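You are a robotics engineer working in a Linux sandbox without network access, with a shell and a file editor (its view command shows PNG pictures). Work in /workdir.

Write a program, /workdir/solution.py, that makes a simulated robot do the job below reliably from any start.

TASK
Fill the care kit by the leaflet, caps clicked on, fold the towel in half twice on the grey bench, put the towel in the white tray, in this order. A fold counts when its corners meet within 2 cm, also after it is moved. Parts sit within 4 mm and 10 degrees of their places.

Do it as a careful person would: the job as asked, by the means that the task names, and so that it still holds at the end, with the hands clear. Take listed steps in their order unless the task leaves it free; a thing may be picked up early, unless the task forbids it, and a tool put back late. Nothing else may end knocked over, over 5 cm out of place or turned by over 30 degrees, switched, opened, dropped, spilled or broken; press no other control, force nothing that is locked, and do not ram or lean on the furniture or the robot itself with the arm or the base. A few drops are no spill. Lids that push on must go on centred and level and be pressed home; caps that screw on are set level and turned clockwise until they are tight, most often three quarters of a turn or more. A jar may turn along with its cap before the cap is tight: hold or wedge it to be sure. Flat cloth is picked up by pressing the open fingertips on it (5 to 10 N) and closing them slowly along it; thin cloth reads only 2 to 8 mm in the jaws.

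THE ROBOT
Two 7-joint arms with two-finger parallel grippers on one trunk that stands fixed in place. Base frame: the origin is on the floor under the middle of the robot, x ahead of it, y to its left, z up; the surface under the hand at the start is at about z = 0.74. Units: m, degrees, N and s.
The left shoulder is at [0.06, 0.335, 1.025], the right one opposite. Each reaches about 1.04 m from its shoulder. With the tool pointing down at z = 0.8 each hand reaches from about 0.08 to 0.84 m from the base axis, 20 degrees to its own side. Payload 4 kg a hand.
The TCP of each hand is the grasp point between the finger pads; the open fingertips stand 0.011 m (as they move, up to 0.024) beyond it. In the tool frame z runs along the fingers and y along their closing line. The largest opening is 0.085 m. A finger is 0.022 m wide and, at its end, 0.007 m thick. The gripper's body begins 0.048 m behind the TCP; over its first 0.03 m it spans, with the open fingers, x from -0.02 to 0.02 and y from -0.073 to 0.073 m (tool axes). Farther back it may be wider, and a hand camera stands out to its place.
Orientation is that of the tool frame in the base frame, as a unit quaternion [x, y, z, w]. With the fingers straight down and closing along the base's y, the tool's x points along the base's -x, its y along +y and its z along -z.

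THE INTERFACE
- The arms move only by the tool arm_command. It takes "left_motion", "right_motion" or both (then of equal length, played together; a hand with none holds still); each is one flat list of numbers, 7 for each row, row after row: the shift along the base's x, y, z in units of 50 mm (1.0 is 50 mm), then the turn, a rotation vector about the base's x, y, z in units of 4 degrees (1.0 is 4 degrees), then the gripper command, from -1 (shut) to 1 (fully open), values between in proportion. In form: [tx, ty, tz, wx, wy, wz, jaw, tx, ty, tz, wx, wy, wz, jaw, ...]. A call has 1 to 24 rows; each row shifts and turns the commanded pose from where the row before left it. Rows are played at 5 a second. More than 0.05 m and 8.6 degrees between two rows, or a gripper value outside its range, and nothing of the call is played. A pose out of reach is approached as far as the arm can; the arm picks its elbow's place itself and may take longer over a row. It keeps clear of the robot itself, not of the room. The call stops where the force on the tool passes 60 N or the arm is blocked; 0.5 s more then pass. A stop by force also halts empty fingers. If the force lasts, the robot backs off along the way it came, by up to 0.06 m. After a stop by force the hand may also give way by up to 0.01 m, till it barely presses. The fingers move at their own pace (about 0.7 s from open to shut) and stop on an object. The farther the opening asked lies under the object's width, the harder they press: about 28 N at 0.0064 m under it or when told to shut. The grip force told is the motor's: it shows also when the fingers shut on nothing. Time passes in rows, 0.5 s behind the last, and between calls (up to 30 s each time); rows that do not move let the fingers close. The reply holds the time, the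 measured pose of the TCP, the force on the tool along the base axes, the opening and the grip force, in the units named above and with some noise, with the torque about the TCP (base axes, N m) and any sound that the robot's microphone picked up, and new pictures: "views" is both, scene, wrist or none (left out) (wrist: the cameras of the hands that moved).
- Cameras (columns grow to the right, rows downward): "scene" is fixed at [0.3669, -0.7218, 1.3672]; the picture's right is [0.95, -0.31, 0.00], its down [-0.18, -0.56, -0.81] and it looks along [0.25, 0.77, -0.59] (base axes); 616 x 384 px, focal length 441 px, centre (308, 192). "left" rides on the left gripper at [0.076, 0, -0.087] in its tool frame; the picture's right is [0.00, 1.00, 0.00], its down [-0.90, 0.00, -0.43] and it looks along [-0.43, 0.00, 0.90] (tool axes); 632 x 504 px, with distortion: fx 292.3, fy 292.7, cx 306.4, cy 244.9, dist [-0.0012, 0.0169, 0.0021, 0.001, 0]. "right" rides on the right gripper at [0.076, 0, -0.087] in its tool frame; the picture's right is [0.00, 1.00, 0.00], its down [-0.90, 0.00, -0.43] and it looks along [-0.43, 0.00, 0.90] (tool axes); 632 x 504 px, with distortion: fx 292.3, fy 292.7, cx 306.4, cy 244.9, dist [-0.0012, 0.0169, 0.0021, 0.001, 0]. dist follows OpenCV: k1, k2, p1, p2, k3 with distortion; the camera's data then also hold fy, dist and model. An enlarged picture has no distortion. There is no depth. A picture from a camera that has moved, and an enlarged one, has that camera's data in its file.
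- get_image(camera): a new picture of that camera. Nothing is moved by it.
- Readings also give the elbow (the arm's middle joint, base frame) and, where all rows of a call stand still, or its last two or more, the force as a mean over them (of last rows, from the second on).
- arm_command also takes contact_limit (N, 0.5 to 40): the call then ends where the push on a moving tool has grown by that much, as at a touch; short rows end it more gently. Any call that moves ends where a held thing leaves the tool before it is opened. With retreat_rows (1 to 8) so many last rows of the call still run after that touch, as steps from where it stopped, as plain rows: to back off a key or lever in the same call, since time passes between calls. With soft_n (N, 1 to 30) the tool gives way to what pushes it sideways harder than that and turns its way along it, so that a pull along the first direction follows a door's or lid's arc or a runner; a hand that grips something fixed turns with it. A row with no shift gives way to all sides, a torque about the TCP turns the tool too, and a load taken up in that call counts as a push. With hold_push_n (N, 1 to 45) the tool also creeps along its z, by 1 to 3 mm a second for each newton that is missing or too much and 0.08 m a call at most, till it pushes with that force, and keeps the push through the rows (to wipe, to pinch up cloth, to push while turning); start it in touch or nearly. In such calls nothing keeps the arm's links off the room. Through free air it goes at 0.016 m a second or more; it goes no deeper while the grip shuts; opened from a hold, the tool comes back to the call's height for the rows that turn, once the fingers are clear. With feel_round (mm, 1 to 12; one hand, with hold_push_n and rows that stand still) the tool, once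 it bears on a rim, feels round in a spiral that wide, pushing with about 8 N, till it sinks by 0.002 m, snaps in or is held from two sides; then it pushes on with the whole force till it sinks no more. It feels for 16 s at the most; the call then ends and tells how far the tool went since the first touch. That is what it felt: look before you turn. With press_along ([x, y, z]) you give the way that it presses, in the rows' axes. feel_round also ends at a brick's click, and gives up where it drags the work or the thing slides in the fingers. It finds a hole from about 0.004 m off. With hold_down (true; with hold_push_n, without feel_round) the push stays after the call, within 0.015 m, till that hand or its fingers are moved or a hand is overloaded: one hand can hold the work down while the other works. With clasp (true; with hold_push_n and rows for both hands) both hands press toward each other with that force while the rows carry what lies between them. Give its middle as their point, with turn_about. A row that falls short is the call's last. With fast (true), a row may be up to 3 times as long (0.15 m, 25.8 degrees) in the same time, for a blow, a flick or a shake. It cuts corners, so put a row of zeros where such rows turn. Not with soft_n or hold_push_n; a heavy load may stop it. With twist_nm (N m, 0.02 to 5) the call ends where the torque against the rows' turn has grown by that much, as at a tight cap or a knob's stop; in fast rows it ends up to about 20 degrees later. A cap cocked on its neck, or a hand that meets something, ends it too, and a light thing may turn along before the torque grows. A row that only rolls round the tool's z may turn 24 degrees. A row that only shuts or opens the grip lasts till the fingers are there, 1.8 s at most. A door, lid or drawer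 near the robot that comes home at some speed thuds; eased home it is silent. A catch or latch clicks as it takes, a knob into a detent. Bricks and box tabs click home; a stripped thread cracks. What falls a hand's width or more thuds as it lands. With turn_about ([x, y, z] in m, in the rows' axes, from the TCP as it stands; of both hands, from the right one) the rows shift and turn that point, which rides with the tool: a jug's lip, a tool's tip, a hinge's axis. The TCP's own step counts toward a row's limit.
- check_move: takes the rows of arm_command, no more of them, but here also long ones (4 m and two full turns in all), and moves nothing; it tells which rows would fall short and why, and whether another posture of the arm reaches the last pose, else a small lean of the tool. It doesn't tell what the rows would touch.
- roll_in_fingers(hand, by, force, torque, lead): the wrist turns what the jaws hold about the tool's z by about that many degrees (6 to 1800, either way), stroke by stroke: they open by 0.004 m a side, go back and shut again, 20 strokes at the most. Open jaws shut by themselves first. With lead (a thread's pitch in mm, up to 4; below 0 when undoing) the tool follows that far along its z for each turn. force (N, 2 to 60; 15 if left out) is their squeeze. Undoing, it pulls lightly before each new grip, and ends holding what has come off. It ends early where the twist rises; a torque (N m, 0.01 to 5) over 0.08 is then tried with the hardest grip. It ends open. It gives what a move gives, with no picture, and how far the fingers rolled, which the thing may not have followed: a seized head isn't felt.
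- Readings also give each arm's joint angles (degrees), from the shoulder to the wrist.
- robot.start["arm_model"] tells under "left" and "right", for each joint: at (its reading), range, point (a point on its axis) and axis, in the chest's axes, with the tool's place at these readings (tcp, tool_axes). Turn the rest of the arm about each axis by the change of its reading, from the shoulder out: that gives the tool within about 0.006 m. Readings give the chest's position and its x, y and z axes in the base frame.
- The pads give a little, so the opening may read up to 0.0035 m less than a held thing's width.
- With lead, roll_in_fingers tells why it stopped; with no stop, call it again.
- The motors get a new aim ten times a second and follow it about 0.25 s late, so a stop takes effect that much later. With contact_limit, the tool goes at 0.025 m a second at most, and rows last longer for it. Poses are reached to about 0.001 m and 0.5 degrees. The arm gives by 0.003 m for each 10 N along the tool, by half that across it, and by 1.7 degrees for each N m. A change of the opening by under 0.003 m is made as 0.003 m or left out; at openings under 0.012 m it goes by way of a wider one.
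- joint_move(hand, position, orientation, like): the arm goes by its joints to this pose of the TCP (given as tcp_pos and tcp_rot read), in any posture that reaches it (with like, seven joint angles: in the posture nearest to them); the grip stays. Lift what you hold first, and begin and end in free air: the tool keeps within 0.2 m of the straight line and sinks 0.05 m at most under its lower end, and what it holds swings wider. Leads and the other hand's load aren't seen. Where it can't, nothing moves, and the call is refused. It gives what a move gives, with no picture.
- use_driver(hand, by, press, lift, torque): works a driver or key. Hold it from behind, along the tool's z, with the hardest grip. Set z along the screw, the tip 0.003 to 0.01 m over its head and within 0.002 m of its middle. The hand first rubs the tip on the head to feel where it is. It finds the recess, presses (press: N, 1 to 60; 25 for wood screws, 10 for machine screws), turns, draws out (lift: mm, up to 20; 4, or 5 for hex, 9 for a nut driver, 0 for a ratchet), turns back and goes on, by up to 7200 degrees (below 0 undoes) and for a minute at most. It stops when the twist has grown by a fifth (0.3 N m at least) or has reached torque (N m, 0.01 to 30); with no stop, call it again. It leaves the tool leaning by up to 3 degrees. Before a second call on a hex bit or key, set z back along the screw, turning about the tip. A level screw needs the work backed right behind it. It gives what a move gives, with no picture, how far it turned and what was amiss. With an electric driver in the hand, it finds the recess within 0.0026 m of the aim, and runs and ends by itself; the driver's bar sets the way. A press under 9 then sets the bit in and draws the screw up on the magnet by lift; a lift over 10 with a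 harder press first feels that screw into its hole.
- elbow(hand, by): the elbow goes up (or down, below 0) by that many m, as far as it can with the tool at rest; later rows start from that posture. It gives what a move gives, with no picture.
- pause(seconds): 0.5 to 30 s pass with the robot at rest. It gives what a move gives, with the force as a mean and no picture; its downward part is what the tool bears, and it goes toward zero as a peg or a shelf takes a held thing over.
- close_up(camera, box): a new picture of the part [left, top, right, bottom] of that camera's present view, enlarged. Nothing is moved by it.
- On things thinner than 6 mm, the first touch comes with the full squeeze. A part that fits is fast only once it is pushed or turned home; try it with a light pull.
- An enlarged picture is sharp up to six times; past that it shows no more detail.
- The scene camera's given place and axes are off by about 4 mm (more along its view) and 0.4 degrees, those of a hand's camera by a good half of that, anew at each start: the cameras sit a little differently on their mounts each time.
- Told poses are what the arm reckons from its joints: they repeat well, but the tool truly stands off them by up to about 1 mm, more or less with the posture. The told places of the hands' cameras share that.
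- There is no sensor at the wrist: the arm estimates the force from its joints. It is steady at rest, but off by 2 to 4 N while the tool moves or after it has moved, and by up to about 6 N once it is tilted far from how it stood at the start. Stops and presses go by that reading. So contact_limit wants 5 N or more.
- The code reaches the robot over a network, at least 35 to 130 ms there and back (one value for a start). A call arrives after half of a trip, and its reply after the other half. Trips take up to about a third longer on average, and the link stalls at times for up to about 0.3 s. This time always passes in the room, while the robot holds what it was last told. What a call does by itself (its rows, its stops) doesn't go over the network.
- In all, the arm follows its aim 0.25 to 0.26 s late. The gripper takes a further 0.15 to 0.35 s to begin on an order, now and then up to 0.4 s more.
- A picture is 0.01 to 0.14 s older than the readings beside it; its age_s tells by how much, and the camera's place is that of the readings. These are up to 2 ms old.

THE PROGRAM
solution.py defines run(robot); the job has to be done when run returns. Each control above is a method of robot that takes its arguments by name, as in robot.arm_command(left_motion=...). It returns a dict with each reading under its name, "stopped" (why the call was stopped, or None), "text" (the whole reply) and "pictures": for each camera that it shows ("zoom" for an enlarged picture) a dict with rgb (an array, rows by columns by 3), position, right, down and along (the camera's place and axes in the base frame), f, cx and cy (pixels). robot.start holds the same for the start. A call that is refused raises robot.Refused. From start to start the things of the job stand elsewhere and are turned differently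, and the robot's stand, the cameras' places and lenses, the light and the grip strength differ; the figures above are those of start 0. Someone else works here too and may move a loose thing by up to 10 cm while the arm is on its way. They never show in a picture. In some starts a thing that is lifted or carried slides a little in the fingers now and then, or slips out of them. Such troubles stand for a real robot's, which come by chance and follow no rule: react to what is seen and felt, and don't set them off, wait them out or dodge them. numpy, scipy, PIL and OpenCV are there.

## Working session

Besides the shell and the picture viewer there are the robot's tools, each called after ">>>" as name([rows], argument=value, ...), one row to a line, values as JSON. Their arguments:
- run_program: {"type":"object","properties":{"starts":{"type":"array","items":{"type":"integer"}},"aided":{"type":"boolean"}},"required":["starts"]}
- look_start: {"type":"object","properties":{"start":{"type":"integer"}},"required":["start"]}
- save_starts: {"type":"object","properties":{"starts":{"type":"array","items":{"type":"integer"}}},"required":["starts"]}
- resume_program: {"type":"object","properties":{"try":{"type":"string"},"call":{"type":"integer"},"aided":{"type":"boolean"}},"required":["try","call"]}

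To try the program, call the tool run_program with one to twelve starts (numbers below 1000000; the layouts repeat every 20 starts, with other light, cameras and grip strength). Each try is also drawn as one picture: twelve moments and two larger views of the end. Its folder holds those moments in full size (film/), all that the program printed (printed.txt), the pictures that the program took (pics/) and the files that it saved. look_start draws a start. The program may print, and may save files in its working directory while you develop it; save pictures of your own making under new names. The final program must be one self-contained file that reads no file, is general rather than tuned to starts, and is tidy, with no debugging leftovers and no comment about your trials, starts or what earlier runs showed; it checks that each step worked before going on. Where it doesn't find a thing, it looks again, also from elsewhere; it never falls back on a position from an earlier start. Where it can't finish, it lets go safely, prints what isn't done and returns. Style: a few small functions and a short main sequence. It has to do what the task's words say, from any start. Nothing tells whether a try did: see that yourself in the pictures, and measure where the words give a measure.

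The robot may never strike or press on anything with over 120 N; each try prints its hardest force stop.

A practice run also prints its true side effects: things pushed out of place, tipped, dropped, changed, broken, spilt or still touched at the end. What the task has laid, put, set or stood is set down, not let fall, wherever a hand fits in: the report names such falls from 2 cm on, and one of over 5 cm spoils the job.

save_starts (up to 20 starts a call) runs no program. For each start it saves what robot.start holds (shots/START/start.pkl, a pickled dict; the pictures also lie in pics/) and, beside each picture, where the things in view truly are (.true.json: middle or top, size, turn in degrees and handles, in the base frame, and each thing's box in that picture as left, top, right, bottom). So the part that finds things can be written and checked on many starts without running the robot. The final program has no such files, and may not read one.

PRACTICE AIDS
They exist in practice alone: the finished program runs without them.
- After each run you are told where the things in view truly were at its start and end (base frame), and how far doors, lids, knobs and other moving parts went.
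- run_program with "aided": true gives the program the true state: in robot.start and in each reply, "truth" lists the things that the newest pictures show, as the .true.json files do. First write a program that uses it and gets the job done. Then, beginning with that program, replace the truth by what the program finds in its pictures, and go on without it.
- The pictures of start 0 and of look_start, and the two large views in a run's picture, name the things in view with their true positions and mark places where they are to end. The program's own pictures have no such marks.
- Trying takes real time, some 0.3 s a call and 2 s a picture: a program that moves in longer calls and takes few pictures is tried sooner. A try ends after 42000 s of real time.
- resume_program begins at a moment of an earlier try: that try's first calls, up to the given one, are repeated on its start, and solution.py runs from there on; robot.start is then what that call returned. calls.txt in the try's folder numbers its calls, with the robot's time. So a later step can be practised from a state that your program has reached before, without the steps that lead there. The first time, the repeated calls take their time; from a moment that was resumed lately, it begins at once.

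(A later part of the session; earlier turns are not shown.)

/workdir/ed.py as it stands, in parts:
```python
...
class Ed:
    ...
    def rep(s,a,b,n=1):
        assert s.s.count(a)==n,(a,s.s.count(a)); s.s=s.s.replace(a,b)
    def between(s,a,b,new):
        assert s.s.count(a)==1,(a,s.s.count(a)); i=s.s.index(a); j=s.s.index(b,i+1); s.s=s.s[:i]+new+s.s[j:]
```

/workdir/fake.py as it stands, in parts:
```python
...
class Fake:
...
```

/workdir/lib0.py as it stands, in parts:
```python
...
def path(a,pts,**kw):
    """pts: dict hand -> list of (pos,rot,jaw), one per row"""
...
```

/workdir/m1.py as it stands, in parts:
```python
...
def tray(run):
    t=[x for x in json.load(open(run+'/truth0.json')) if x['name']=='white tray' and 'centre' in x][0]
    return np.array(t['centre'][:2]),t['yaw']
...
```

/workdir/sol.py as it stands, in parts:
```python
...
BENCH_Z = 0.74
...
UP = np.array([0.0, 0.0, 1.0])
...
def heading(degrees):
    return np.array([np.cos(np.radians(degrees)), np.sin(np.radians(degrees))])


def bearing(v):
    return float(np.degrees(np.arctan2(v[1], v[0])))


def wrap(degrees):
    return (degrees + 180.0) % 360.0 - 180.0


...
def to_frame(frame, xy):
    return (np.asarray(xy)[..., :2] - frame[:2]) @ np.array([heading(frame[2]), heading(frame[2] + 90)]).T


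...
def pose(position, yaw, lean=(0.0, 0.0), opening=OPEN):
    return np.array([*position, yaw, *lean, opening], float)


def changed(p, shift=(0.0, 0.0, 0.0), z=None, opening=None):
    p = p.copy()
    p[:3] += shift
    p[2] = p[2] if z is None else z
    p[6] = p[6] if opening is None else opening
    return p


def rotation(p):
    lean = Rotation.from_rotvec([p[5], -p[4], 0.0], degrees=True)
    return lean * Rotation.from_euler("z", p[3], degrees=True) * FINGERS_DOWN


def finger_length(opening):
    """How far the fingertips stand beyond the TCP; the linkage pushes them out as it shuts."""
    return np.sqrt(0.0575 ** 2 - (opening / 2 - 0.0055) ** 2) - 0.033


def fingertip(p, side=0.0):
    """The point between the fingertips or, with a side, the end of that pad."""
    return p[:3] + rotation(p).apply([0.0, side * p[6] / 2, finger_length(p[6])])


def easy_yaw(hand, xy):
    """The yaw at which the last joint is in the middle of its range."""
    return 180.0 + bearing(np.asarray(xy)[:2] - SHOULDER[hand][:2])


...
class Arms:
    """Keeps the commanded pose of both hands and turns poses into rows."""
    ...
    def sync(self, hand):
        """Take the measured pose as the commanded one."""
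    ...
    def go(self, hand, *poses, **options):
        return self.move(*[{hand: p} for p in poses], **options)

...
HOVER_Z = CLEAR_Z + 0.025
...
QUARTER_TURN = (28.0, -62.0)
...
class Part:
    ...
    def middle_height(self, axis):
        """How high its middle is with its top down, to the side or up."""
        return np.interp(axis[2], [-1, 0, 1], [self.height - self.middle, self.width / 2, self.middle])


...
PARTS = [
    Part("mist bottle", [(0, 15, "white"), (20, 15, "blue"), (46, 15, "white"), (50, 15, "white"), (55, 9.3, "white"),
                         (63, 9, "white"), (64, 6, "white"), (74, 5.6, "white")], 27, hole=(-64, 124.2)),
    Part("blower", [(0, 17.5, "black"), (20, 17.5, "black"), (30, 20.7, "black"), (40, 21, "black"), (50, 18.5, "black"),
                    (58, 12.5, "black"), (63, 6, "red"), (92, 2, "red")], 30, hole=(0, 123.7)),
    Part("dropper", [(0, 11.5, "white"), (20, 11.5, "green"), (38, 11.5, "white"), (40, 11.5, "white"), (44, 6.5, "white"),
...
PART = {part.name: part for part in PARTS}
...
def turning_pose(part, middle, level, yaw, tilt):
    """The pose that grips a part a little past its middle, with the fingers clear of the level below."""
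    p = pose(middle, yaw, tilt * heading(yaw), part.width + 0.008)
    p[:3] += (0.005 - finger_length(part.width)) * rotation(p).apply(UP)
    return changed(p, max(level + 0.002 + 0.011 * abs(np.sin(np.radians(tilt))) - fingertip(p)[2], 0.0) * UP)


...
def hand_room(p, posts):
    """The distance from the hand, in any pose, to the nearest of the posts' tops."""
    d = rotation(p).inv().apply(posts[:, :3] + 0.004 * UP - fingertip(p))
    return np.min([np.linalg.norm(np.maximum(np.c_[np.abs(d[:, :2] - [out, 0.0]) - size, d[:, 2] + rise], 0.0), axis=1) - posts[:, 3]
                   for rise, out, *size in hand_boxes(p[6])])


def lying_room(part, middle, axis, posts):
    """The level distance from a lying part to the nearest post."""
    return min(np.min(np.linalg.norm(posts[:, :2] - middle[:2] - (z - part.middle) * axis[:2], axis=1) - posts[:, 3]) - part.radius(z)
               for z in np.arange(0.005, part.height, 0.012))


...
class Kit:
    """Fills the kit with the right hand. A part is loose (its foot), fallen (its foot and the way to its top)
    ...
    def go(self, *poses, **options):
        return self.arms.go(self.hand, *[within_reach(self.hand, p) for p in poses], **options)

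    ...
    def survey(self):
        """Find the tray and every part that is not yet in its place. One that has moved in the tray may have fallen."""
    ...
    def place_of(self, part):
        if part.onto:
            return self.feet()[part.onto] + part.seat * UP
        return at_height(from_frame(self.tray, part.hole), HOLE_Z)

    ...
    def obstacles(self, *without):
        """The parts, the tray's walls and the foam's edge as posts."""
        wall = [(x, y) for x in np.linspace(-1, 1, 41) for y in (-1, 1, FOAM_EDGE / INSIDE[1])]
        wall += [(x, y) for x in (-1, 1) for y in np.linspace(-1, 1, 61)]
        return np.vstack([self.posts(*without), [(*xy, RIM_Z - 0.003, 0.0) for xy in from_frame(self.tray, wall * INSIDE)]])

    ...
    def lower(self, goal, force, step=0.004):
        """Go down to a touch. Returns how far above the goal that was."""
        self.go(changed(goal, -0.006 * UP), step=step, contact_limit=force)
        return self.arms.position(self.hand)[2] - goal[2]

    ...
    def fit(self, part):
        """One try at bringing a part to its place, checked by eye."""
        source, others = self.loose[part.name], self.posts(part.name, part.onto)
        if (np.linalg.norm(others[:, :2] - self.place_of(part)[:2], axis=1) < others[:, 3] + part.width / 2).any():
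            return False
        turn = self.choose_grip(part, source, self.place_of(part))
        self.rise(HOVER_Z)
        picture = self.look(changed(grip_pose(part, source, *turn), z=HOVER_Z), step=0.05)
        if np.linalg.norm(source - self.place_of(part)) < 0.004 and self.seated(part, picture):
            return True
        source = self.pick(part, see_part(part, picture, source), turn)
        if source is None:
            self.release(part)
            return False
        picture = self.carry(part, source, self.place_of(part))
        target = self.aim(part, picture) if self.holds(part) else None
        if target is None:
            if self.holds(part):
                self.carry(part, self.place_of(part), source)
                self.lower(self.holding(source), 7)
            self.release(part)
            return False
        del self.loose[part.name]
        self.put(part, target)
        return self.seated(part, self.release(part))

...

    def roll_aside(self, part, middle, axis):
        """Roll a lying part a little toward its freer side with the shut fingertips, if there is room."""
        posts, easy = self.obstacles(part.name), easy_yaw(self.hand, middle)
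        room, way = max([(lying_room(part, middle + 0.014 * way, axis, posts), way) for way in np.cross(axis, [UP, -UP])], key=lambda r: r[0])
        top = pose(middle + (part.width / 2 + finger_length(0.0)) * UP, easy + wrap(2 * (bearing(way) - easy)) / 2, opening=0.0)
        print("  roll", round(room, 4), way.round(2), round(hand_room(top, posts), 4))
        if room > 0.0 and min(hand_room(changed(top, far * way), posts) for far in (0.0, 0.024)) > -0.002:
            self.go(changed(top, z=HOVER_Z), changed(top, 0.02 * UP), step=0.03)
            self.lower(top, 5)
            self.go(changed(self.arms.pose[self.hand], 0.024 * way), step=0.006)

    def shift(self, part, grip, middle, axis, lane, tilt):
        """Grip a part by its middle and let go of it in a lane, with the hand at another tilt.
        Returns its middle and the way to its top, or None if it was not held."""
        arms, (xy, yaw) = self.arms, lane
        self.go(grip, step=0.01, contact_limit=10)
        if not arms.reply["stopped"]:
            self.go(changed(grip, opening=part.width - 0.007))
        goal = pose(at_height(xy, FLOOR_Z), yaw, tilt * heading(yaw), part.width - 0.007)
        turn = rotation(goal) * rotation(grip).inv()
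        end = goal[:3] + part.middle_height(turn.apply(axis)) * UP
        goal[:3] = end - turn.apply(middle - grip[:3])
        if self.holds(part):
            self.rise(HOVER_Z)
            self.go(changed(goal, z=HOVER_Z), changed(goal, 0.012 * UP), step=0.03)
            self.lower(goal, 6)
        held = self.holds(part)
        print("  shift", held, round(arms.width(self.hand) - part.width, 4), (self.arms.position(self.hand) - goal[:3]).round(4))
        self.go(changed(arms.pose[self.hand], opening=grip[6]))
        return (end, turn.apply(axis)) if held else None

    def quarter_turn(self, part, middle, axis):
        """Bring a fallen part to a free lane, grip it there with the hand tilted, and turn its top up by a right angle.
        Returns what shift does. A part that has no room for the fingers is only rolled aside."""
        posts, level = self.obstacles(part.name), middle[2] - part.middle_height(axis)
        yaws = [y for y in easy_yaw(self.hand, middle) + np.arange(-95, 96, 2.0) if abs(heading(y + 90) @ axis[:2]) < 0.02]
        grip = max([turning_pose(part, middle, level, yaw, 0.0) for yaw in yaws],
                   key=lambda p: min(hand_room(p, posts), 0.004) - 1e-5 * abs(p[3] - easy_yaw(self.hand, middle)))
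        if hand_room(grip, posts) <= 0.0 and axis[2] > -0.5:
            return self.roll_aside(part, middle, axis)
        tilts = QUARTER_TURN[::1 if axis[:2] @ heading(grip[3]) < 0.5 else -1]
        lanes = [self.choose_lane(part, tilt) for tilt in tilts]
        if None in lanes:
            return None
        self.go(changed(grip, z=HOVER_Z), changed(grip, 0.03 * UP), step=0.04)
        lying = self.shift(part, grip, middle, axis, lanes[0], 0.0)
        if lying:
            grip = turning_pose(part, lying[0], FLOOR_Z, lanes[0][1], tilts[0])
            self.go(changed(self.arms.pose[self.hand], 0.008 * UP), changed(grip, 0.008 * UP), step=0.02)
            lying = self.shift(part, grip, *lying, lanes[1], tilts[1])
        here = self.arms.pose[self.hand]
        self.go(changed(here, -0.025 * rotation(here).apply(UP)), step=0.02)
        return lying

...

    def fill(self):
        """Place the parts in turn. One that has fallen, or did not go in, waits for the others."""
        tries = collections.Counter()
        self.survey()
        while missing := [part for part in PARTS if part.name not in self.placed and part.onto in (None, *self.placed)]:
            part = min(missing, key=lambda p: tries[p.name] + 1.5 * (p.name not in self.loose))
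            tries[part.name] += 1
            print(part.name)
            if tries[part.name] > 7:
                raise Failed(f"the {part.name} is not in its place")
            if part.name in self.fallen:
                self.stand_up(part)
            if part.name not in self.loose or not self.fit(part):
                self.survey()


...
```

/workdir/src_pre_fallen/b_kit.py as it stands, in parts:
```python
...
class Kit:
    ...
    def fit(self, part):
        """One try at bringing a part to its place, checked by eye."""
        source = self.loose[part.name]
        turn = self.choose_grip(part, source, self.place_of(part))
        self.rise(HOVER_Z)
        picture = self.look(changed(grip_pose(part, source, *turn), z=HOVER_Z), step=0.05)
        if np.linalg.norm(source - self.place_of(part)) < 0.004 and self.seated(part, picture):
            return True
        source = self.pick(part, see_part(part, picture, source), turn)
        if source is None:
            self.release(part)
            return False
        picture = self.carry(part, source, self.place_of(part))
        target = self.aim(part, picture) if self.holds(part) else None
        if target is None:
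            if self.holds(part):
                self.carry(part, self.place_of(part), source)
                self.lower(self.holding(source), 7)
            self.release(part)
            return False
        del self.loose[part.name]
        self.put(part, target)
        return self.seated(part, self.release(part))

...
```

```bash
cd /workdir && cat > t60.py <<'EOF'
"""offline: why is the upright pick of a fallen part refused?  distinct states in run 079"""
import os,sys,glob,pickle; sys.path.insert(0,'/workdir')
from sol import *
import sol, fake, kd
sol.print=lambda *a:None
def states(run='079'):
    seen=set()
    for f in sorted(glob.glob(f'runs/{run}_start*/survey_*.pkl')):
        S=pickle.load(open(f,'rb')); S.pop('pictures')
        for n,(foot,axis) in S['fallen'].items():
            key=(f.split('/')[1],n,tuple(np.round(foot[:2]/0.015)),len(S['placed'])//3)
            if key in seen: continue
            seen.add(key); yield f,S,n
if __name__=='__main__':
    L=list(states()); pickle.dump(L,open('states079.pkl','wb'))
    for f,S,n in L:
        kit=Kit(Arms(fake.Fake(0))); kit.tray,kit.placed,kit.loose,kit.fallen=S['tray'],S['placed'],S['loose'],S['fallen']
        part=PART[n]; foot,axis=S['fallen'][n]; middle=foot+part.middle*axis
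        if axis[2]<-.5: continue
        posts,level=kit.obstacles(n),middle[2]-part.middle_height(axis)
        yaws=[y for y in easy_yaw('right',middle)+np.arange(-95,96,2.0) if abs(heading(y+90)@axis[:2])<0.02]
        g=max([turning_pose(part,middle,level,y,0.0) for y in yaws],key=lambda p:hand_room(p,posts))
        r=[hand_room(g,posts[k:k+1]) for k in range(len(posts))]; k=int(np.argmin(r))
        d=rotation(g).inv().apply(posts[k,:3]-fingertip(g))
        print(f.split('/')[1][-3:],f[-6:-4],n,'in tray',(to_frame(kit.tray,middle)*1000).round(),'ax',round(wrap(bearing(axis)-kit.tray[2])),'level',round((level-BENCH_Z)*1000),'room',round(min(r)*1000,1),'post',(d*1000).round(),'r',round(posts[k,3]*1000))
EOF
python3 t60.py
```

```text
356 01 dropper in tray [-17. -13.] ax -42 level 4 room -13.0 post [ -6.  28. -55.] r 13
356 02 dropper in tray [-17. -13.] ax -42 level 4 room 9.6 post [-44. -21. -22.] r 16
356 02 brush in tray [66. 19.] ax 33 level 4 room -6.6 post [-26.  45. -59.] r 13
356 04 brush in tray [66. 19.] ax 33 level 4 room -6.8 post [-26.  45. -59.] r 13
357 01 swab tube in tray [  6. -29.] ax -176 level 4 room -16.0 post [ -9.  29. -20.] r 16
357 02 swab tube in tray [ 1. 24.] ax -1 level 4 room -9.3 post [ -2. -46. -31.] r 10
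357 02 grease pot in tray [ 54. -56.] ax -51 level 4 room 10.8 post [ 29.  56. -14.] r 10
357 03 swab tube in tray [ 3. 24.] ax 179 level 4 room -10.0 post [ -4. -45. -55.] r 10
357 03 grease pot in tray [ 54. -56.] ax -51 level 4 room 15.2 post [ 19. -41.  -3.] r 0
357 04 swab tube in tray [ 3. 24.] ax 179 level 4 room -10.0 post [ -5. -45. -55.] r 10
357 15 swab tube in tray [ 3. 26.] ax 178 level 4 room -10.0 post [ -5. -42. -55.] r 10
358 01 mist bottle in tray [-16.  66.] ax -166 level 22 room 2.5 post [  8.  65. -33.] r 13
358 02 mist bottle in tray [-16.  66.] ax -166 level 22 room -6.7 post [ 30. -52. -25.] r 19
359 01 blower in tray [-68.  49.] ax -169 level 22 room 5.6 post [ 17. -73. -21.] r 15
359 02 blower in tray [-67.  48.] ax -164 level 22 room 4.6 post [ 23. -72. -21.] r 15
359 03 blower in tray [-65.  49.] ax -164 level 22 room 4.3 post [ 22. -72. -21.] r 15
359 03 blue cap in tray [-35. -15.] ax 21 level 4 room -17.4 post [ 19. -69. -52.] r 21
359 04 blower in tray [-81.  59.] ax -169 level 0 room -5.4 post [ 28. -61. -43.] r 15
359 05 blower in tray [-74.  60.] ax -169 level 0 room -10.1 post [ 23. -60. -43.] r 15
359 07 blue cap in tray [-40.  -1.] ax 21 level 4 room -7.4 post [ 17. -61. -30.] r 21
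359 10 blue cap in tray [-35. -16.] ax 21 level 4 room -17.4 post [ 17. -67. -52.] r 21
359 18 blower in tray [-80.  52.] ax -169 level 0 room -0.0 post [ 30. -67. -43.] r 15
360 01 mist bottle in tray [-29.  94.] ax 10 level 22 room 18.9 post [ 40. -87. -63.] r 3
360 03 swab tube in tray [ 81. -20.] ax 85 level 4 room 0.0 post [  9. -17.  -6.] r 0
360 04 mist bottle in tray [-30.  97.] ax 10 level 22 room -1.5 post [-24. -32. -31.] r 6
360 05 purple cap in tray [55. 31.] ax -165 level 4 room -6.5 post [-20. -34. -21.] r 13
360 06 mist bottle in tray [-30.  96.] ax 10 level 22 room -1.8 post [-24. -31. -31.] r 6
360 06 swab tube in tray [ 81. -20.] ax 85 level 4 room 0.0 post [  9. -18.  -6.] r 0
360 06 purple cap in tray [55. 31.] ax -165 level 4 room -6.2 post [-20. -34. -21.] r 13
360 13 purple cap in tray [56. 31.] ax -5 level 4 room -4.1 post [107. -40. -77.] r 4
360 15 mist bottle in tray [-32. 110.] ax 10 level 22 room -2.0 post [-24. -46. -31.] r 6
360 17 purple cap in tray [55. 16.] ax -165 level 4 room -8.0 post [-19. -34. -21.] r 13
360 18 purple cap in tray [57. 19.] ax 0 level 4 room -3.4 post [111. -17. -77.] r 4
360 19 swab tube in tray [ 81. -20.] ax 84 level 4 room 0.0 post [  9. -17.  -6.] r 0
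360 24 purple cap in tray [57. 19.] ax -2 level 4 room -3.8 post [110. -21. -77.] r 4
360 27 swab tube in tray [ 81. -20.] ax 83 level 4 room 0.0 post [  9. -18.  -6.] r 0
360 27 purple cap in tray [56. 18.] ax 3 level 4 room -3.1 post [111. -13. -77.] r 4
360 28 purple cap in tray [55. 20.] ax -167 level 4 room -6.0 post [-21. -33. -21.] r 13
361 01 blower in tray [-61. -51.] ax -160 level 4 room -11.5 post [-6. 30. -6.] r 12
361 01 dropper in tray [-57. -96.] ax -85 level 4 room -1.7 post [ 24.  27. -17.] r 12
361 02 blower in tray [-61. -50.] ax -165 level 4 room -11.5 post [-6. 32. -6.] r 12
361 02 brush in tray [ 10. -16.] ax 175 level 4 room -10.0 post [ -6.  43. -29.] r 13
361 03 blower in tray [-61. -51.] ax -160 level 4 room -11.5 post [-7. 31. -6.] r 12
361 03 dropper in tray [-57. -96.] ax -85 level 4 room -1.5 post [ 24.  27. -17.] r 12
361 03 brush in tray [ 10. -17.] ax 175 level 4 room -5.0 post [-36.  26. -37.] r 21
361 05 blower in tray [-61. -50.] ax -165 level 4 room -11.5 post [-6. 32. -6.] r 12
362 01 dropper in tray [-25. -24.] ax -2 level 4 room -5.4 post [-26. -34. -27.] r 13
362 01 swab tube in tray [ 38. -15.] ax 168 level 4 room -2.1 post [ 29. -50. -25.] r 13
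362 02 dropper in tray [-29. -96.] ax -2 level 4 room -7.8 post [-11. -32.  -4.] r 16
362 02 swab tube in tray [ 35. -15.] ax -7 level 4 room 19.0 post [ 46.  78. -51.] r 6
362 06 dropper in tray [-29. -95.] ax -2 level 4 room -7.0 post [-11. -33.  -4.] r 16
362 09 dropper in tray [-29. -85.] ax -2 level 4 room 0.7 post [-10. -43.  -4.] r 16
363 01 mist bottle in tray [-44.  96.] ax -176 level 22 room 20.4 post [-16.  93. -28.] r 17
363 03 mist bottle in tray [-43.  97.] ax -176 level 22 room 21.1 post [-15.  94. -28.] r 17
363 04 swab tube in tray [ 63. -33.] ax -161 level 4 room -10.0 post [-10.  23. -29.] r 10
363 07 mist bottle in tray [-44.  97.] ax -176 level 22 room 12.5 post [ 42.  32. -35.] r 10
363 07 swab tube in tray [ 63. -34.] ax -161 level 4 room 15.6 post [24. 37. -6.] r 0
363 14 blue cap in tray [-59.  67.] ax 104 level 22 room 0.6 post [ 14. -58. -38.] r 10
363 15 blue cap in tray [-56.  70.] ax 99 level 22 room -1.3 post [-10.  56. -38.] r 10
364 01 blower in tray [-40. -49.] ax -99 level 4 room -12.2 post [ -4.  42. -17.] r 13
364 01 dropper in tray [-84. -84.] ax -94 level 4 room -16.4 post [ 23.  40. -33.] r 19
364 01 blue cap in tray [ -61. -136.] ax 86 level 4 room 1.9 post [ 15. -27.  -7.] r 3
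364 02 brush in tray [ 56. -59.] ax -144 level 4 room 10.1 post [-24.  52. -15.] r 9
364 03 blower in tray [-40. -48.] ax -99 level 4 room 2.0 post [-22. -40.  -6.] r 12
364 03 dropper in tray [-84. -83.] ax -94 level 4 room -16.0 post [ 23.  40. -33.] r 19
364 03 brush in tray [ 56. -59.] ax -144 level 4 room 10.0 post [-24.  52. -15.] r 9
364 04 blue cap in tray [ -53. -135.] ax 91 level 4 room -2.6 post [-20. -35.  -3.] r 16
364 05 blue cap in tray [ -54. -136.] ax 91 level 4 room -1.9 post [20. 35. -3.] r 16
364 07 blower in tray [-51. -33.] ax -129 level 4 room 14.2 post [-20. -44.   2.] r 0
364 07 dropper in tray [  64. -116.] ax 46 level 4 room 0.2 post [-24. -27. -19.] r 10
364 07 green cap in tray [-89. -89.] ax -179 level 4 room -11.0 post [ 26. -40. -34.] r 17
364 08 dropper in tray [  63. -114.] ax 16 level 4 room 7.7 post [ -6. -50. -13.] r 10
364 11 blower in tray [-63. -11.] ax 96 level 4 room 0.8 post [ 10. -34.   2.] r 0
364 13 dropper in tray [-82. -93.] ax 86 level 4 room 0.0 post [-10. -15.  -8.] r 0
365 01 dropper in tray [31. 88.] ax -8 level 22 room -2.9 post [-36. -30. -29.] r 19
365 03 dropper in tray [31. 88.] ax -8 level 22 room -2.8 post [-36. -30. -29.] r 19
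365 03 grease pot in tray [-13. -31.] ax -63 level 4 room -11.6 post [-21. -34. -50.] r 13
365 05 dropper in tray [40. 87.] ax 172 level 22 room 6.6 post [-46. -31. -24.] r 21
365 06 dropper in tray [-10. -65.] ax -178 level 4 room -16.0 post [ -4.  20. -25.] r 16
365 08 dropper in tray [-10. -66.] ax -178 level 4 room -16.0 post [ -4.  21. -25.] r 16
365 08 grease pot in tray [-12. -30.] ax -68 level 4 room 3.4 post [ 27.  31. -11.] r 11
367 01 blower in tray [-70.  -2.] ax 160 level 0 room -2.9 post [ 29.  49. -32.] r 11
367 01 swab tube in tray [ 38. -10.] ax -45 level 4 room 1.4 post [  9.  61. -25.] r 13
367 02 blower in tray [-70.  -3.] ax 160 level 0 room -4.6 post [-18. -32. -11.] r 12
367 02 swab tube in tray [ 38. -10.] ax -45 level 4 room 9.6 post [-49.  57. -29.] r 21
367 02 blue cap in tray [-86.  31.] ax 15 level 4 room -21.0 post [ -3. -34. -30.] r 21
367 04 swab tube in tray [47. 47.] ax 105 level 22 room 2.3 post [-32.  41. -37.] r 10
367 13 blue cap in tray [-73.  31.] ax 0 level 4 room -20.8 post [  5. -34. -30.] r 21
368 02 dropper in tray [ 2. -2.] ax -95 level 4 room -13.0 post [  8. -31. -19.] r 13
368 02 swab tube in tray [ 44. -16.] ax -20 level 4 room 0.2 post [ 30.  34. -29.] r 10
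368 02 grease pot in tray [-15. -93.] ax -95 level 4 room -5.7 post [22.  3.  1.] r 16
368 03 swab tube in tray [ 35. -43.] ax -25 level 4 room 11.9 post [ 22. -55. -11.] r 10
368 03 brush in tray [76.  1.] ax 125 level 4 room 0.0 post [  9. -20. -10.] r 0
368 05 dropper in tray [ 2. -2.] ax -95 level 4 room 3.3 post [ 30. -15. -19.] r 13
368 05 swab tube in tray [ 35. -43.] ax -25 level 4 room 11.9 post [ 22. -55. -11.] r 10
368 05 brush in tray [76.  2.] ax 125 level 4 room 0.0 post [ 10. -20. -10.] r 0
368 08 brush in tray [74.  1.] ax 125 level 4 room 0.0 post [ 10. -22. -10.] r 0
368 10 brush in tray [69. -3.] ax 125 level 4 room 4.0 post [ 14. -25. -10.] r 0
```

```bash
cd /workdir && grep -n -A7 "^green cap" runs/079_start358/log.txt | cut -c1-150 | head -50; echo; grep -n -A7 "^blue cap" runs/079_start361/log.txt | cut -c1-150 | head -40; echo;  grep -n -A6 "^grease pot" runs/079_start363/log.txt | cut -c1-150 | head -30; grep -n -A6 "^blower" runs/079_start363/log.txt | cut -c1-150 | head -30
```

```text
82:green cap
83-  grip [0.0071, 139.5273, 0.0]
84-  see green cap 0.63 0.66
85-  see green cap 0.61 0.72
86-    ['heard: thud'] 210.4
87-  MOVED green dropper cap [0.606, -0.288, 0.852] [0.608, -0.29, 0.754] 1.0 -2.0 0 t 210.4 tcp [0.5946, -0.2799, 0.8654]
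88-PROVOKED drop green cap [594, -282, 836]
89-survey [0.5303, -0.2527, 351.4872] [ 0.9  0.5 -3.1  4.5  0.4  0.8] 0.94
--
119:green cap
120-  grip [-0.0, 188.6866, 0.0]
121-  see green cap 0.63 0.68
122-survey [0.5302, -0.2525, 351.3756] [ 1.1  0.1 -3.2  3.5 -0.4  2.1] 0.93
123-  found orange lid 0.488 0.0
124-  found mist bottle 0.036 0.423
125-  found brush 0.227 0.0
126-  found grease pot 0.163 0.0
--
151:green cap
152-  grip [-0.0, 188.7, 0.0]
153-  see green cap 0.63 0.68
154-survey [0.5303, -0.2526, 351.4216] [ 1.2  0.2 -3.3  3.4 -0.3  1.7] 0.94
155-  found orange lid 0.489 0.0
156-  found mist bottle 0.033 0.425
157-  found brush 0.23 0.0
158-  found grease pot 0.185 0.0
--
194:green cap
195-  grip [-0.0, 208.7016, 0.0]
196-  see green cap 0.63 0.7
197-survey [0.5303, -0.2525, 351.3896] [ 1.4  0.1 -2.8  3.5 -0.9  1.8] 0.97
198-  found orange lid 0.498 0.0
199-  found mist bottle 0.046 0.451
200-  found brush 0.287 0.0
201-  found grease pot 0.222 0.0
--
237:green cap
238-  grip [-0.0001, 184.7439, 0.0]
239-  see green cap 0.61 0.66
240-  see green cap 0.46 0.62
241-  route [0.033, 0.072]
242-  see green cap 0.49 0.96
243-  tray [0.3 0.  0. ] 0.79
244-  see dropper 0.65 0.68

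101:blue cap
102-  grip [-0.0004, 213.946, 0.0]
103-  see blue cap 0.52 0.9
104-survey [0.5364, -0.3716, 0.3819] [-0.2  0.9 -1.6 -0.  -1.1  2.2] 0.94
105-  found orange lid 0.414 0.123
106-  hollow orange lid [0.144, 0.061, 0.07, 0.126]
107-  found blower 0.008 0.328
108-  found dropper 0.04 0.298
--
117:blue cap
118-  grip [-0.0002, 214.0777, 0.0]
119-  see blue cap 0.52 0.91
120-survey [0.5364, -0.3717, 0.441] [-0.1  0.6 -1.6 -0.9 -1.   1.2] 0.93
121-  found orange lid 0.408 0.158
122-  hollow orange lid [0.146, 0.051, 0.064, 0.105, 0.136]
123-  found blower 0.003 0.296
124-  found dropper 0.092 0.31
--
148:blue cap
149-  grip [-0.0004, 213.9624, 0.0]
150-  see blue cap 0.51 0.91
151-survey [0.5364, -0.3717, 0.471] [ 0.   1.2 -1.5  0.6 -1.4  0.9] 0.94
152-  found orange lid 0.408 0.106
153-  hollow orange lid [0.151, 0.067, 0.062, 0.132]
154-  found blower 0.017 0.344
155-  found dropper 0.036 0.266
--
225:blue cap
226-  grip [-0.0006, 214.0058, 0.0]
227-  see blue cap 0.52 0.93
228-survey [0.5364, -0.3717, 0.5122] [-0.2  1.1 -1.5  0.8 -0.3  0.3] 0.93
229-  found orange lid 0.412 0.314
230-  hollow orange lid [0.142, 0.072, 0.074, 0.112, 0.145]
231-  found blower 0.007 0.311
232-  found dropper 0.058 0.271
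--
302:blue cap
303-  grip [-0.0002, 213.9766, 0.0]
304-  see blue cap 0.52 0.92
305-survey [0.5364, -0.3717, 0.457] [-0.   1.  -1.7 -0.  -1.4  1. ] 0.92

112:grease pot
113-survey [0.5264, -0.4225, 345.9097] [-1.2 -1.6 -1.5 -1.8 -1.5 -2.9] 0.97
114-  found orange lid 0.517 0.0
115-  found mist bottle 0.051 0.293
116-  found blower 0.519 0.0
117-  found dropper 0.602 0.0
118-  found swab tube 0.049 0.345
--
169:grease pot
170-survey [0.5263, -0.4226, 345.9744] [-1.2 -1.9 -1.6 -3.9 -1.2 -4.2] 0.97
171-  found orange lid 0.532 0.0
172-  found mist bottle 0.033 0.373
173-  found blower 0.527 0.0
174-  found swab tube 0.062 0.338
175-  found grease pot 0.193 0.0
--
189:grease pot
190-survey [0.5263, -0.4226, 345.9641] [-1.  -1.6 -1.7 -2.5 -1.6 -4.3] 0.96
191-  found orange lid 0.522 0.0
192-  found mist bottle 0.051 0.443
193-  found blower 0.528 0.0
194-  found swab tube 0.05 0.302
195-  found grease pot 0.167 0.0
--
286:grease pot
287-survey [0.5265, -0.4227, 345.9553] [-1.1 -2.1 -1.7 -4.2 -0.9 -4.2] 0.97
288-  found orange lid 0.546 0.0
289-  found grease pot 0.19 0.0
290-  found blue cap 0.197 0.23
291-  STATE blue cap fallen [486, -345, 774] 90 true [485, -343, 758] -94.0 89
30:blower
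31-survey [0.5309, -0.4174, 346.2943] [-1.3 -1.9 -1.7 -3.1 -0.9 -4.7] 0.97
32-  found orange lid 0.506 0.0
33-  found mist bottle 0.056 0.302
34-  found blower 0.494 0.0
35-  found dropper 0.295 0.0
36-  found swab tube 0.379 0.0
--
140:blower
141-survey [0.5262, -0.4226, 346.0129] [-1.4 -1.9 -1.7 -3.6 -0.7 -4.4] 0.97
142-  found orange lid 0.516 0.0
143-  found mist bottle 0.039 0.428
144-  found blower 0.519 0.0
145-  found dropper 0.648 0.0
146-  found swab tube 0.053 0.296
--
179:blower
180-survey [0.5263, -0.4226, 345.9478] [-1.4 -1.6 -1.5 -2.1 -0.8 -3.3] 0.97
181-  found orange lid 0.507 0.0
182-  found mist bottle 0.057 0.288
183-  found blower 0.515 0.0
184-  found swab tube 0.056 0.34
185-  found grease pot 0.187 0.0
--
275:blower
276-  grip [0.0118, 126.0795, 0.0]
277-  see blower 0.62 0.99
278-  see blower 0.59 0.99
279-  route [0.028, 0.074]
280-  see blower 0.54 0.99
```

```bash
cd /workdir && cat > /tmp/e1.py <<'EOF'
from ed import Ed
with Ed('src/b_kit.py') as e:
    e.rep('''        source, others = self.loose[part.name], self.posts(part.name, part.onto)
        if (np.linalg.norm(others[:, :2] - self.place_of(part)[:2], axis=1) < others[:, 3] + part.width / 2).any():
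            return False
        turn =''','''        source = self.loose[part.name]
        turn =''')
    e.between('    def roll_aside(','    def shift(','''    def fallen_grip(self, part, middle, axis, posts):
        """The room that the upright hand has to grip a fallen part, and its pose for that."""
        easy, level = easy_yaw(self.hand, middle), middle[2] - part.middle_height(axis)
        yaws = sorted(np.arange(-96, 97, 2.0), key=abs)
        grips = [turning_pose(part, middle, level, yaw, 0.0) for yaw in easy + yaws if abs(heading(yaw + 90) @ axis[:2]) < 0.02]
        return max([(min(hand_room(grip, posts), 0.005), grip) for grip in grips], key=lambda g: g[0])

    def drag_aside(self, part, middle, axis):
        """With the shut fingertips on a lying part, slide or roll it to where the hand has more room."""
        posts, drags = self.obstacles(part.name), []
        top = pose(middle + (part.width / 2 + finger_length(0.0)) * UP, easy_yaw(self.hand, middle), opening=0.0)
        tight = min(lying_room(part, middle, axis, posts), 0.0) - 0.002
        for way, gear in ((axis, 1), (-axis, 1), (np.cross(axis, UP), 2), (np.cross(UP, axis), 2)):
            for far in itertools.takewhile(lambda d: lying_room(part, middle + d * way, axis, posts) > tight, np.arange(0.008, 0.05 / gear, 0.008)):
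                starts = [changed(top + turn * np.eye(7)[3], (1 - gear) * far / 2 * way) for turn in range(-90, 91, 15)]
                clear, start = max([(min(hand_room(changed(p, share * gear * far * way), posts) for share in (0, 0.5, 1)), p) for p in starts], key=lambda c: c[0])
                room = self.fallen_grip(part, middle + far * way, axis, posts)[0]
                drags += [(room - 0.01 * far, start, gear * far * way)] * bool(clear > 0.0)
        room, start, drag = max(drags, key=lambda d: d[0], default=(0.0, None, None))
        print("  drag", round(room, 4), drag)
        if drags:
            self.go(changed(start, z=HOVER_Z), changed(start, 0.015 * UP), step=0.03)
            self.lower(start, 5)
            self.go(changed(self.arms.pose[self.hand], drag), step=0.006, hold_push_n=7)
            self.arms.sync(self.hand)

''')
    e.between('''        Returns what shift does. A part that has no room''','''        tilts = QUARTER_TURN''','''        Returns what shift does. A part that has no room for the fingers is only dragged aside."""
        room, grip = self.fallen_grip(part, middle, axis, self.obstacles(part.name))
        if room <= 0.0 and axis[2] > -0.5:
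            return self.drag_aside(part, middle, axis)
''')
    s=open('src/b_kit.py').read()
    e.between('    def fill(self):','''            tries[part.name] += 1''','''    def hindrance(self, part):
        """How many tries a part should wait: it is not seen, it lies hemmed in, or its place is taken."""
        if part.name in self.fallen:
            foot, axis = self.fallen[part.name]
            return 1.5 if self.fallen_grip(part, foot + part.middle * axis, axis, self.obstacles(part.name))[0] <= 0.0 else -0.5
        others = self.posts(part.name, part.onto)
        taken = (np.linalg.norm(others[:, :2] - self.place_of(part)[:2], axis=1) < others[:, 3] + part.width / 2).any()
        return np.inf if taken else 1.5 * (part.name not in self.loose)

    def fill(self):
        """Place the parts in turn. One that is hindered, or did not go in, waits for the others."""
        tries = collections.Counter()
        self.survey()
        while missing := [part for part in PARTS if part.name not in self.placed and part.onto in (None, *self.placed)]:
            part = min(missing, key=lambda p: tries[p.name] + self.hindrance(p))
''')
EOF
python3 /tmp/e1.py 2>&1 || PYTHONPATH=/workdir python3 /tmp/e1.py; ./build.sh; cat > t61.py <<'EOF'
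"""offline: predicted drags for the hemmed-in states of run 079"""
import os,sys,glob,pickle,time; sys.path.insert(0,'/workdir')
from sol import *
import sol, fake, kd
L=[]; sol.print=lambda *a:L.append(a)
for f,S,n in pickle.load(open('states079.pkl','rb')):
    kit=Kit(Arms(fake.Fake(0))); kit.tray,kit.placed,kit.loose,kit.fallen=S['tray'],S['placed'],S['loose'],S['fallen']
    part=PART[n]; foot,axis=S['fallen'][n]; middle=foot+part.middle*axis
    room,g=kit.fallen_grip(part,middle,axis,kit.obstacles(n))
    if room>0 or axis[2]<-.5: continue
    L.clear(); t=time.time(); kit.drag_aside(part,middle,axis); _,r,d=L[0]
    print(f.split('/')[1][-3:],f[-6:-4],n,'placed',len(kit.placed),'room',round(room*1000,1),'->',round(r*1000,1),None if d is None else (round(d@axis*1000),round(np.cross(axis,d)[2]*1000)),round(time.time()-t,1),[round(kit.hindrance(p),1) for p in PARTS if p.name not in kit.placed and p.onto in (None,*kit.placed)])
EOF
python3 t61.py
```

```text
Traceback (most recent call last):
  File "/workdir/t61.py", line 9, in <module>
    room,g=kit.fallen_grip(part,middle,axis,kit.obstacles(n))
           ~~~~~~~~~~~~~~~^^^^^^^^^^^^^^^^^^^^^^^^^^^^^^^^^^^
  File "/workdir/sol.py", line 989, in fallen_grip
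    grips = [turning_pose(part, middle, level, yaw, 0.0) for yaw in easy + yaws if abs(heading(yaw + 90) @ axis[:2]) < 0.02]
                                                                    ~~~~~^~~~~~
TypeError: unsupported operand type(s) for +: 'float' and 'list'
```

```bash
cd /workdir && python3 - <<'EOF'
from ed import Ed
with Ed('src/b_kit.py') as e:
    e.rep('''        yaws = sorted(np.arange(-96, 97, 2.0), key=abs)
        grips = [turning_pose(part, middle, level, yaw, 0.0) for yaw in easy + yaws if''','''        yaws = [easy + turn for turn in sorted(range(-96, 97, 2), key=abs)]
        grips = [turning_pose(part, middle, level, yaw, 0.0) for yaw in yaws if''')
EOF
./build.sh; python3 t61.py
```

```text
356 01 dropper placed 2 room -13.0 -> 0.0 None 0.1 [1.5, 0.0, 0.0, 0.0, 0.0]
356 02 brush placed 3 room -5.8 -> 4.8 (-16, 0) 0.0 [-0.5, 1.5, 0.0, 0.0]
356 04 brush placed 6 room -6.0 -> 4.8 (-16, 0) 0.1 [0.0, 1.5]
357 01 swab tube placed 3 room -16.0 -> 4.5 (48, 0) 0.1 [1.5, 0.0, 0.0, 0.0, 0.0]
357 02 swab tube placed 4 room -9.3 -> -0.3 (32, 0) 0.1 [1.5, -0.5, 0.0, 0.0, 0.0]
357 03 swab tube placed 7 room -10.0 -> -0.3 (-32, 0) 0.1 [1.5, -0.5]
357 04 swab tube placed 7 room -10.0 -> -0.3 (-32, 0) 0.1 [1.5, 0.0]
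357 15 swab tube placed 9 room -10.0 -> -0.3 (-32, 0) 0.1 [1.5]
358 02 mist bottle placed 3 room -6.0 -> 4.8 (16, 0) 0.1 [1.5, inf, inf, 0.0]
359 03 blue cap placed 6 room -17.3 -> -11.6 (0, -32) 0.1 [-0.5, inf, 1.5]
359 04 blower placed 6 room -4.7 -> -0.1 (8, 0) 0.1 [1.5, inf, 1.5]
359 05 blower placed 6 room -10.2 -> -10.5 (-8, 0) 0.0 [1.5, inf, 1.5]
359 07 blue cap placed 6 room -7.1 -> 0.6 (0, -16) 0.1 [1.5, inf, 1.5]
359 10 blue cap placed 6 room -17.4 -> -11.3 (0, -32) 0.1 [-0.5, inf, 1.5]
359 18 blower placed 6 room -0.4 -> -0.1 (8, 0) 0.1 [1.5, inf, 1.5]
360 03 swab tube placed 1 room 0.0 -> 4.8 (0, 32) 0.1 [-0.5, inf, 1.5, 0.0, inf, 0.0]
360 04 mist bottle placed 2 room -2.1 -> 4.9 (-8, 0) 0.1 [1.5, inf, 1.5, inf, 0.0, 0.0]
360 05 purple cap placed 2 room -6.9 -> -4.1 (8, 0) 0.1 [1.5, inf, 1.5, inf, 1.5, 0.0]
360 06 mist bottle placed 3 room -2.3 -> 4.9 (-8, 0) 0.1 [1.5, inf, 1.5, inf, 1.5]
360 06 swab tube placed 3 room 0.0 -> 4.8 (0, 32) 0.1 [1.5, inf, 1.5, inf, 1.5]
360 06 purple cap placed 3 room -6.6 -> -4.1 (8, 0) 0.1 [1.5, inf, 1.5, inf, 1.5]
360 13 purple cap placed 3 room -4.1 -> -4.1 (-8, 0) 0.1 [1.5, inf, 1.5, inf, 1.5]
360 15 mist bottle placed 3 room -1.2 -> 4.9 (-8, 0) 0.1 [1.5, inf, 1.5, 0.0, 1.5]
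360 17 purple cap placed 3 room -8.4 -> -4.1 (8, 0) 0.1 [1.5, inf, 1.5, 0.0, 1.5]
360 18 purple cap placed 3 room -3.1 -> -3.4 (0, 16) 0.1 [1.5, inf, 1.5, 0.0, 1.5]
360 19 swab tube placed 4 room 0.0 -> -0.1 (8, 0) 0.1 [1.5, inf, 1.5, 1.5, -0.5]
360 24 purple cap placed 5 room -3.5 -> -3.9 (0, 16) 0.1 [-0.5, inf, 1.5, 1.5]
360 27 swab tube placed 7 room 0.0 -> -0.1 (8, 0) 0.1 [0.0, 1.5, 1.5]
360 27 purple cap placed 7 room -2.9 -> -2.6 (0, 16) 0.1 [0.0, 1.5, 1.5]
360 28 purple cap placed 7 room -5.5 -> -4.0 (0, -16) 0.1 [0.0, 1.5, 1.5]
361 01 blower placed 1 room -11.5 -> 2.1 (0, -48) 0.1 [1.5, 1.5, 0.0, 0.0, 0.0, 0.0]
361 01 dropper placed 1 room -1.3 -> -1.3 (0, -16) 0.1 [1.5, 1.5, 0.0, 0.0, 0.0, 0.0]
361 02 blower placed 2 room -11.5 -> -9.5 (0, -16) 0.0 [1.5, 1.5, 1.5, 0.0, 0.0]
361 02 brush placed 2 room -10.0 -> 4.6 (-40, 0) 0.1 [1.5, 1.5, 1.5, 0.0, 0.0]
361 03 blower placed 3 room -11.5 -> -0.1 (-16, 0) 0.0 [1.5, 1.5, 1.5, 1.5, 0.0]
361 03 dropper placed 3 room -1.0 -> 2.4 (0, 48) 0.1 [1.5, 1.5, 1.5, 1.5, 0.0]
361 03 brush placed 3 room -4.5 -> 4.8 (-16, 0) 0.1 [1.5, 1.5, 1.5, 1.5, 0.0]
361 05 blower placed 3 room -11.5 -> -1.9 (-16, 0) 0.0 [1.5, 1.5, 1.5, 1.5, 0.0]
362 01 dropper placed 2 room -5.0 -> 4.8 (-16, 0) 0.1 [1.5, 1.5, 0.0, 0.0, 0.0]
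362 01 swab tube placed 2 room -2.7 -> 4.8 (0, -48) 0.1 [1.5, 1.5, 0.0, 0.0, 0.0]
362 02 dropper placed 3 room -7.6 -> 4.8 (0, 48) 0.1 [1.5, -0.5, 0.0, 0.0, 0.0]
362 06 dropper placed 6 room -6.8 -> 4.8 (-24, 0) 0.1 [1.5, 0.0]
363 04 swab tube placed 0 room -10.0 -> 0.0 None 0.0 [-0.5, inf, 0.0, 1.5, 0.0, inf]
363 15 blue cap placed 7 room -1.4 -> 4.9 (0, 16) 0.1 [inf, 1.5]
364 01 blower placed 1 room -12.2 -> -0.5 (-24, 0) 0.1 [1.5, 1.5, 0.0, 0.0, 0.0, -0.5]
364 01 dropper placed 1 room -17.1 -> -3.4 (16, 0) 0.1 [1.5, 1.5, 0.0, 0.0, 0.0, -0.5]
364 03 dropper placed 3 room -16.7 -> -0.2 (24, 0) 0.1 [-0.5, 1.5, -0.5, 0.0, -0.5]
364 04 blue cap placed 3 room -2.5 -> 2.4 (0, 32) 0.1 [-0.5, 1.5, -0.5, 0.0, 1.5]
364 05 blue cap placed 3 room -1.8 -> 2.9 (0, 32) 0.1 [-0.5, 1.5, -0.5, 0.0, 1.5]
364 07 dropper placed 4 room -0.2 -> 3.8 (8, 0) 0.1 [-0.5, 1.5, -0.5, -0.5]
364 07 green cap placed 4 room -10.3 -> 0.0 None 0.1 [-0.5, 1.5, -0.5, -0.5]
364 13 dropper placed 4 room 0.0 -> -0.2 (-8, 0) 0.0 [-0.5, 1.5, -0.5, -0.5]
365 01 dropper placed 2 room -2.4 -> 4.8 (16, 0) 0.1 [1.5, inf, 0.0, 0.0, 0.0]
365 03 dropper placed 3 room -2.3 -> 4.9 (8, 0) 0.1 [1.5, inf, 1.5, 0.0, 0.0]
365 03 grease pot placed 3 room -11.0 -> 4.8 (16, 0) 0.1 [1.5, inf, 1.5, 0.0, 0.0]
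365 06 dropper placed 5 room -16.0 -> 0.0 None 0.1 [1.5, 0.0, 1.5]
365 08 dropper placed 6 room -16.0 -> 0.0 None 0.1 [1.5, -0.5]
367 01 blower placed 1 room -2.1 -> -0.2 (0, -32) 0.1 [1.5, 0.0, -0.5, 0.0, 0.0, 0.0]
367 02 blower placed 7 room -4.1 -> 4.8 (-16, 0) 0.1 [1.5, -0.5, 1.5]
367 02 blue cap placed 7 room -21.0 -> 0.0 None 0.1 [1.5, -0.5, 1.5]
367 13 blue cap placed 8 room -20.9 -> 0.0 None 0.0 [1.5, 1.5]
368 02 dropper placed 1 room -13.0 -> 0.0 None 0.1 [0.0, 1.5, 1.5, 0.0, 1.5, 0.0]
368 02 swab tube placed 1 room -0.4 -> 4.0 (0, 48) 0.1 [0.0, 1.5, 1.5, 0.0, 1.5, 0.0]
368 02 grease pot placed 1 room -5.7 -> 4.8 (-16, 0) 0.1 [0.0, 1.5, 1.5, 0.0, 1.5, 0.0]
368 03 brush placed 1 room 0.0 -> 2.3 (8, 0) 0.0 [0.0, 1.5, -0.5, 1.5, 0.0, 0.0]
368 05 brush placed 4 room 0.0 -> 2.6 (8, 0) 0.0 [-0.5, -0.5, 1.5, -0.5]
368 08 brush placed 7 room 0.0 -> 4.9 (0, 16) 0.1 [1.5, -0.5]
```

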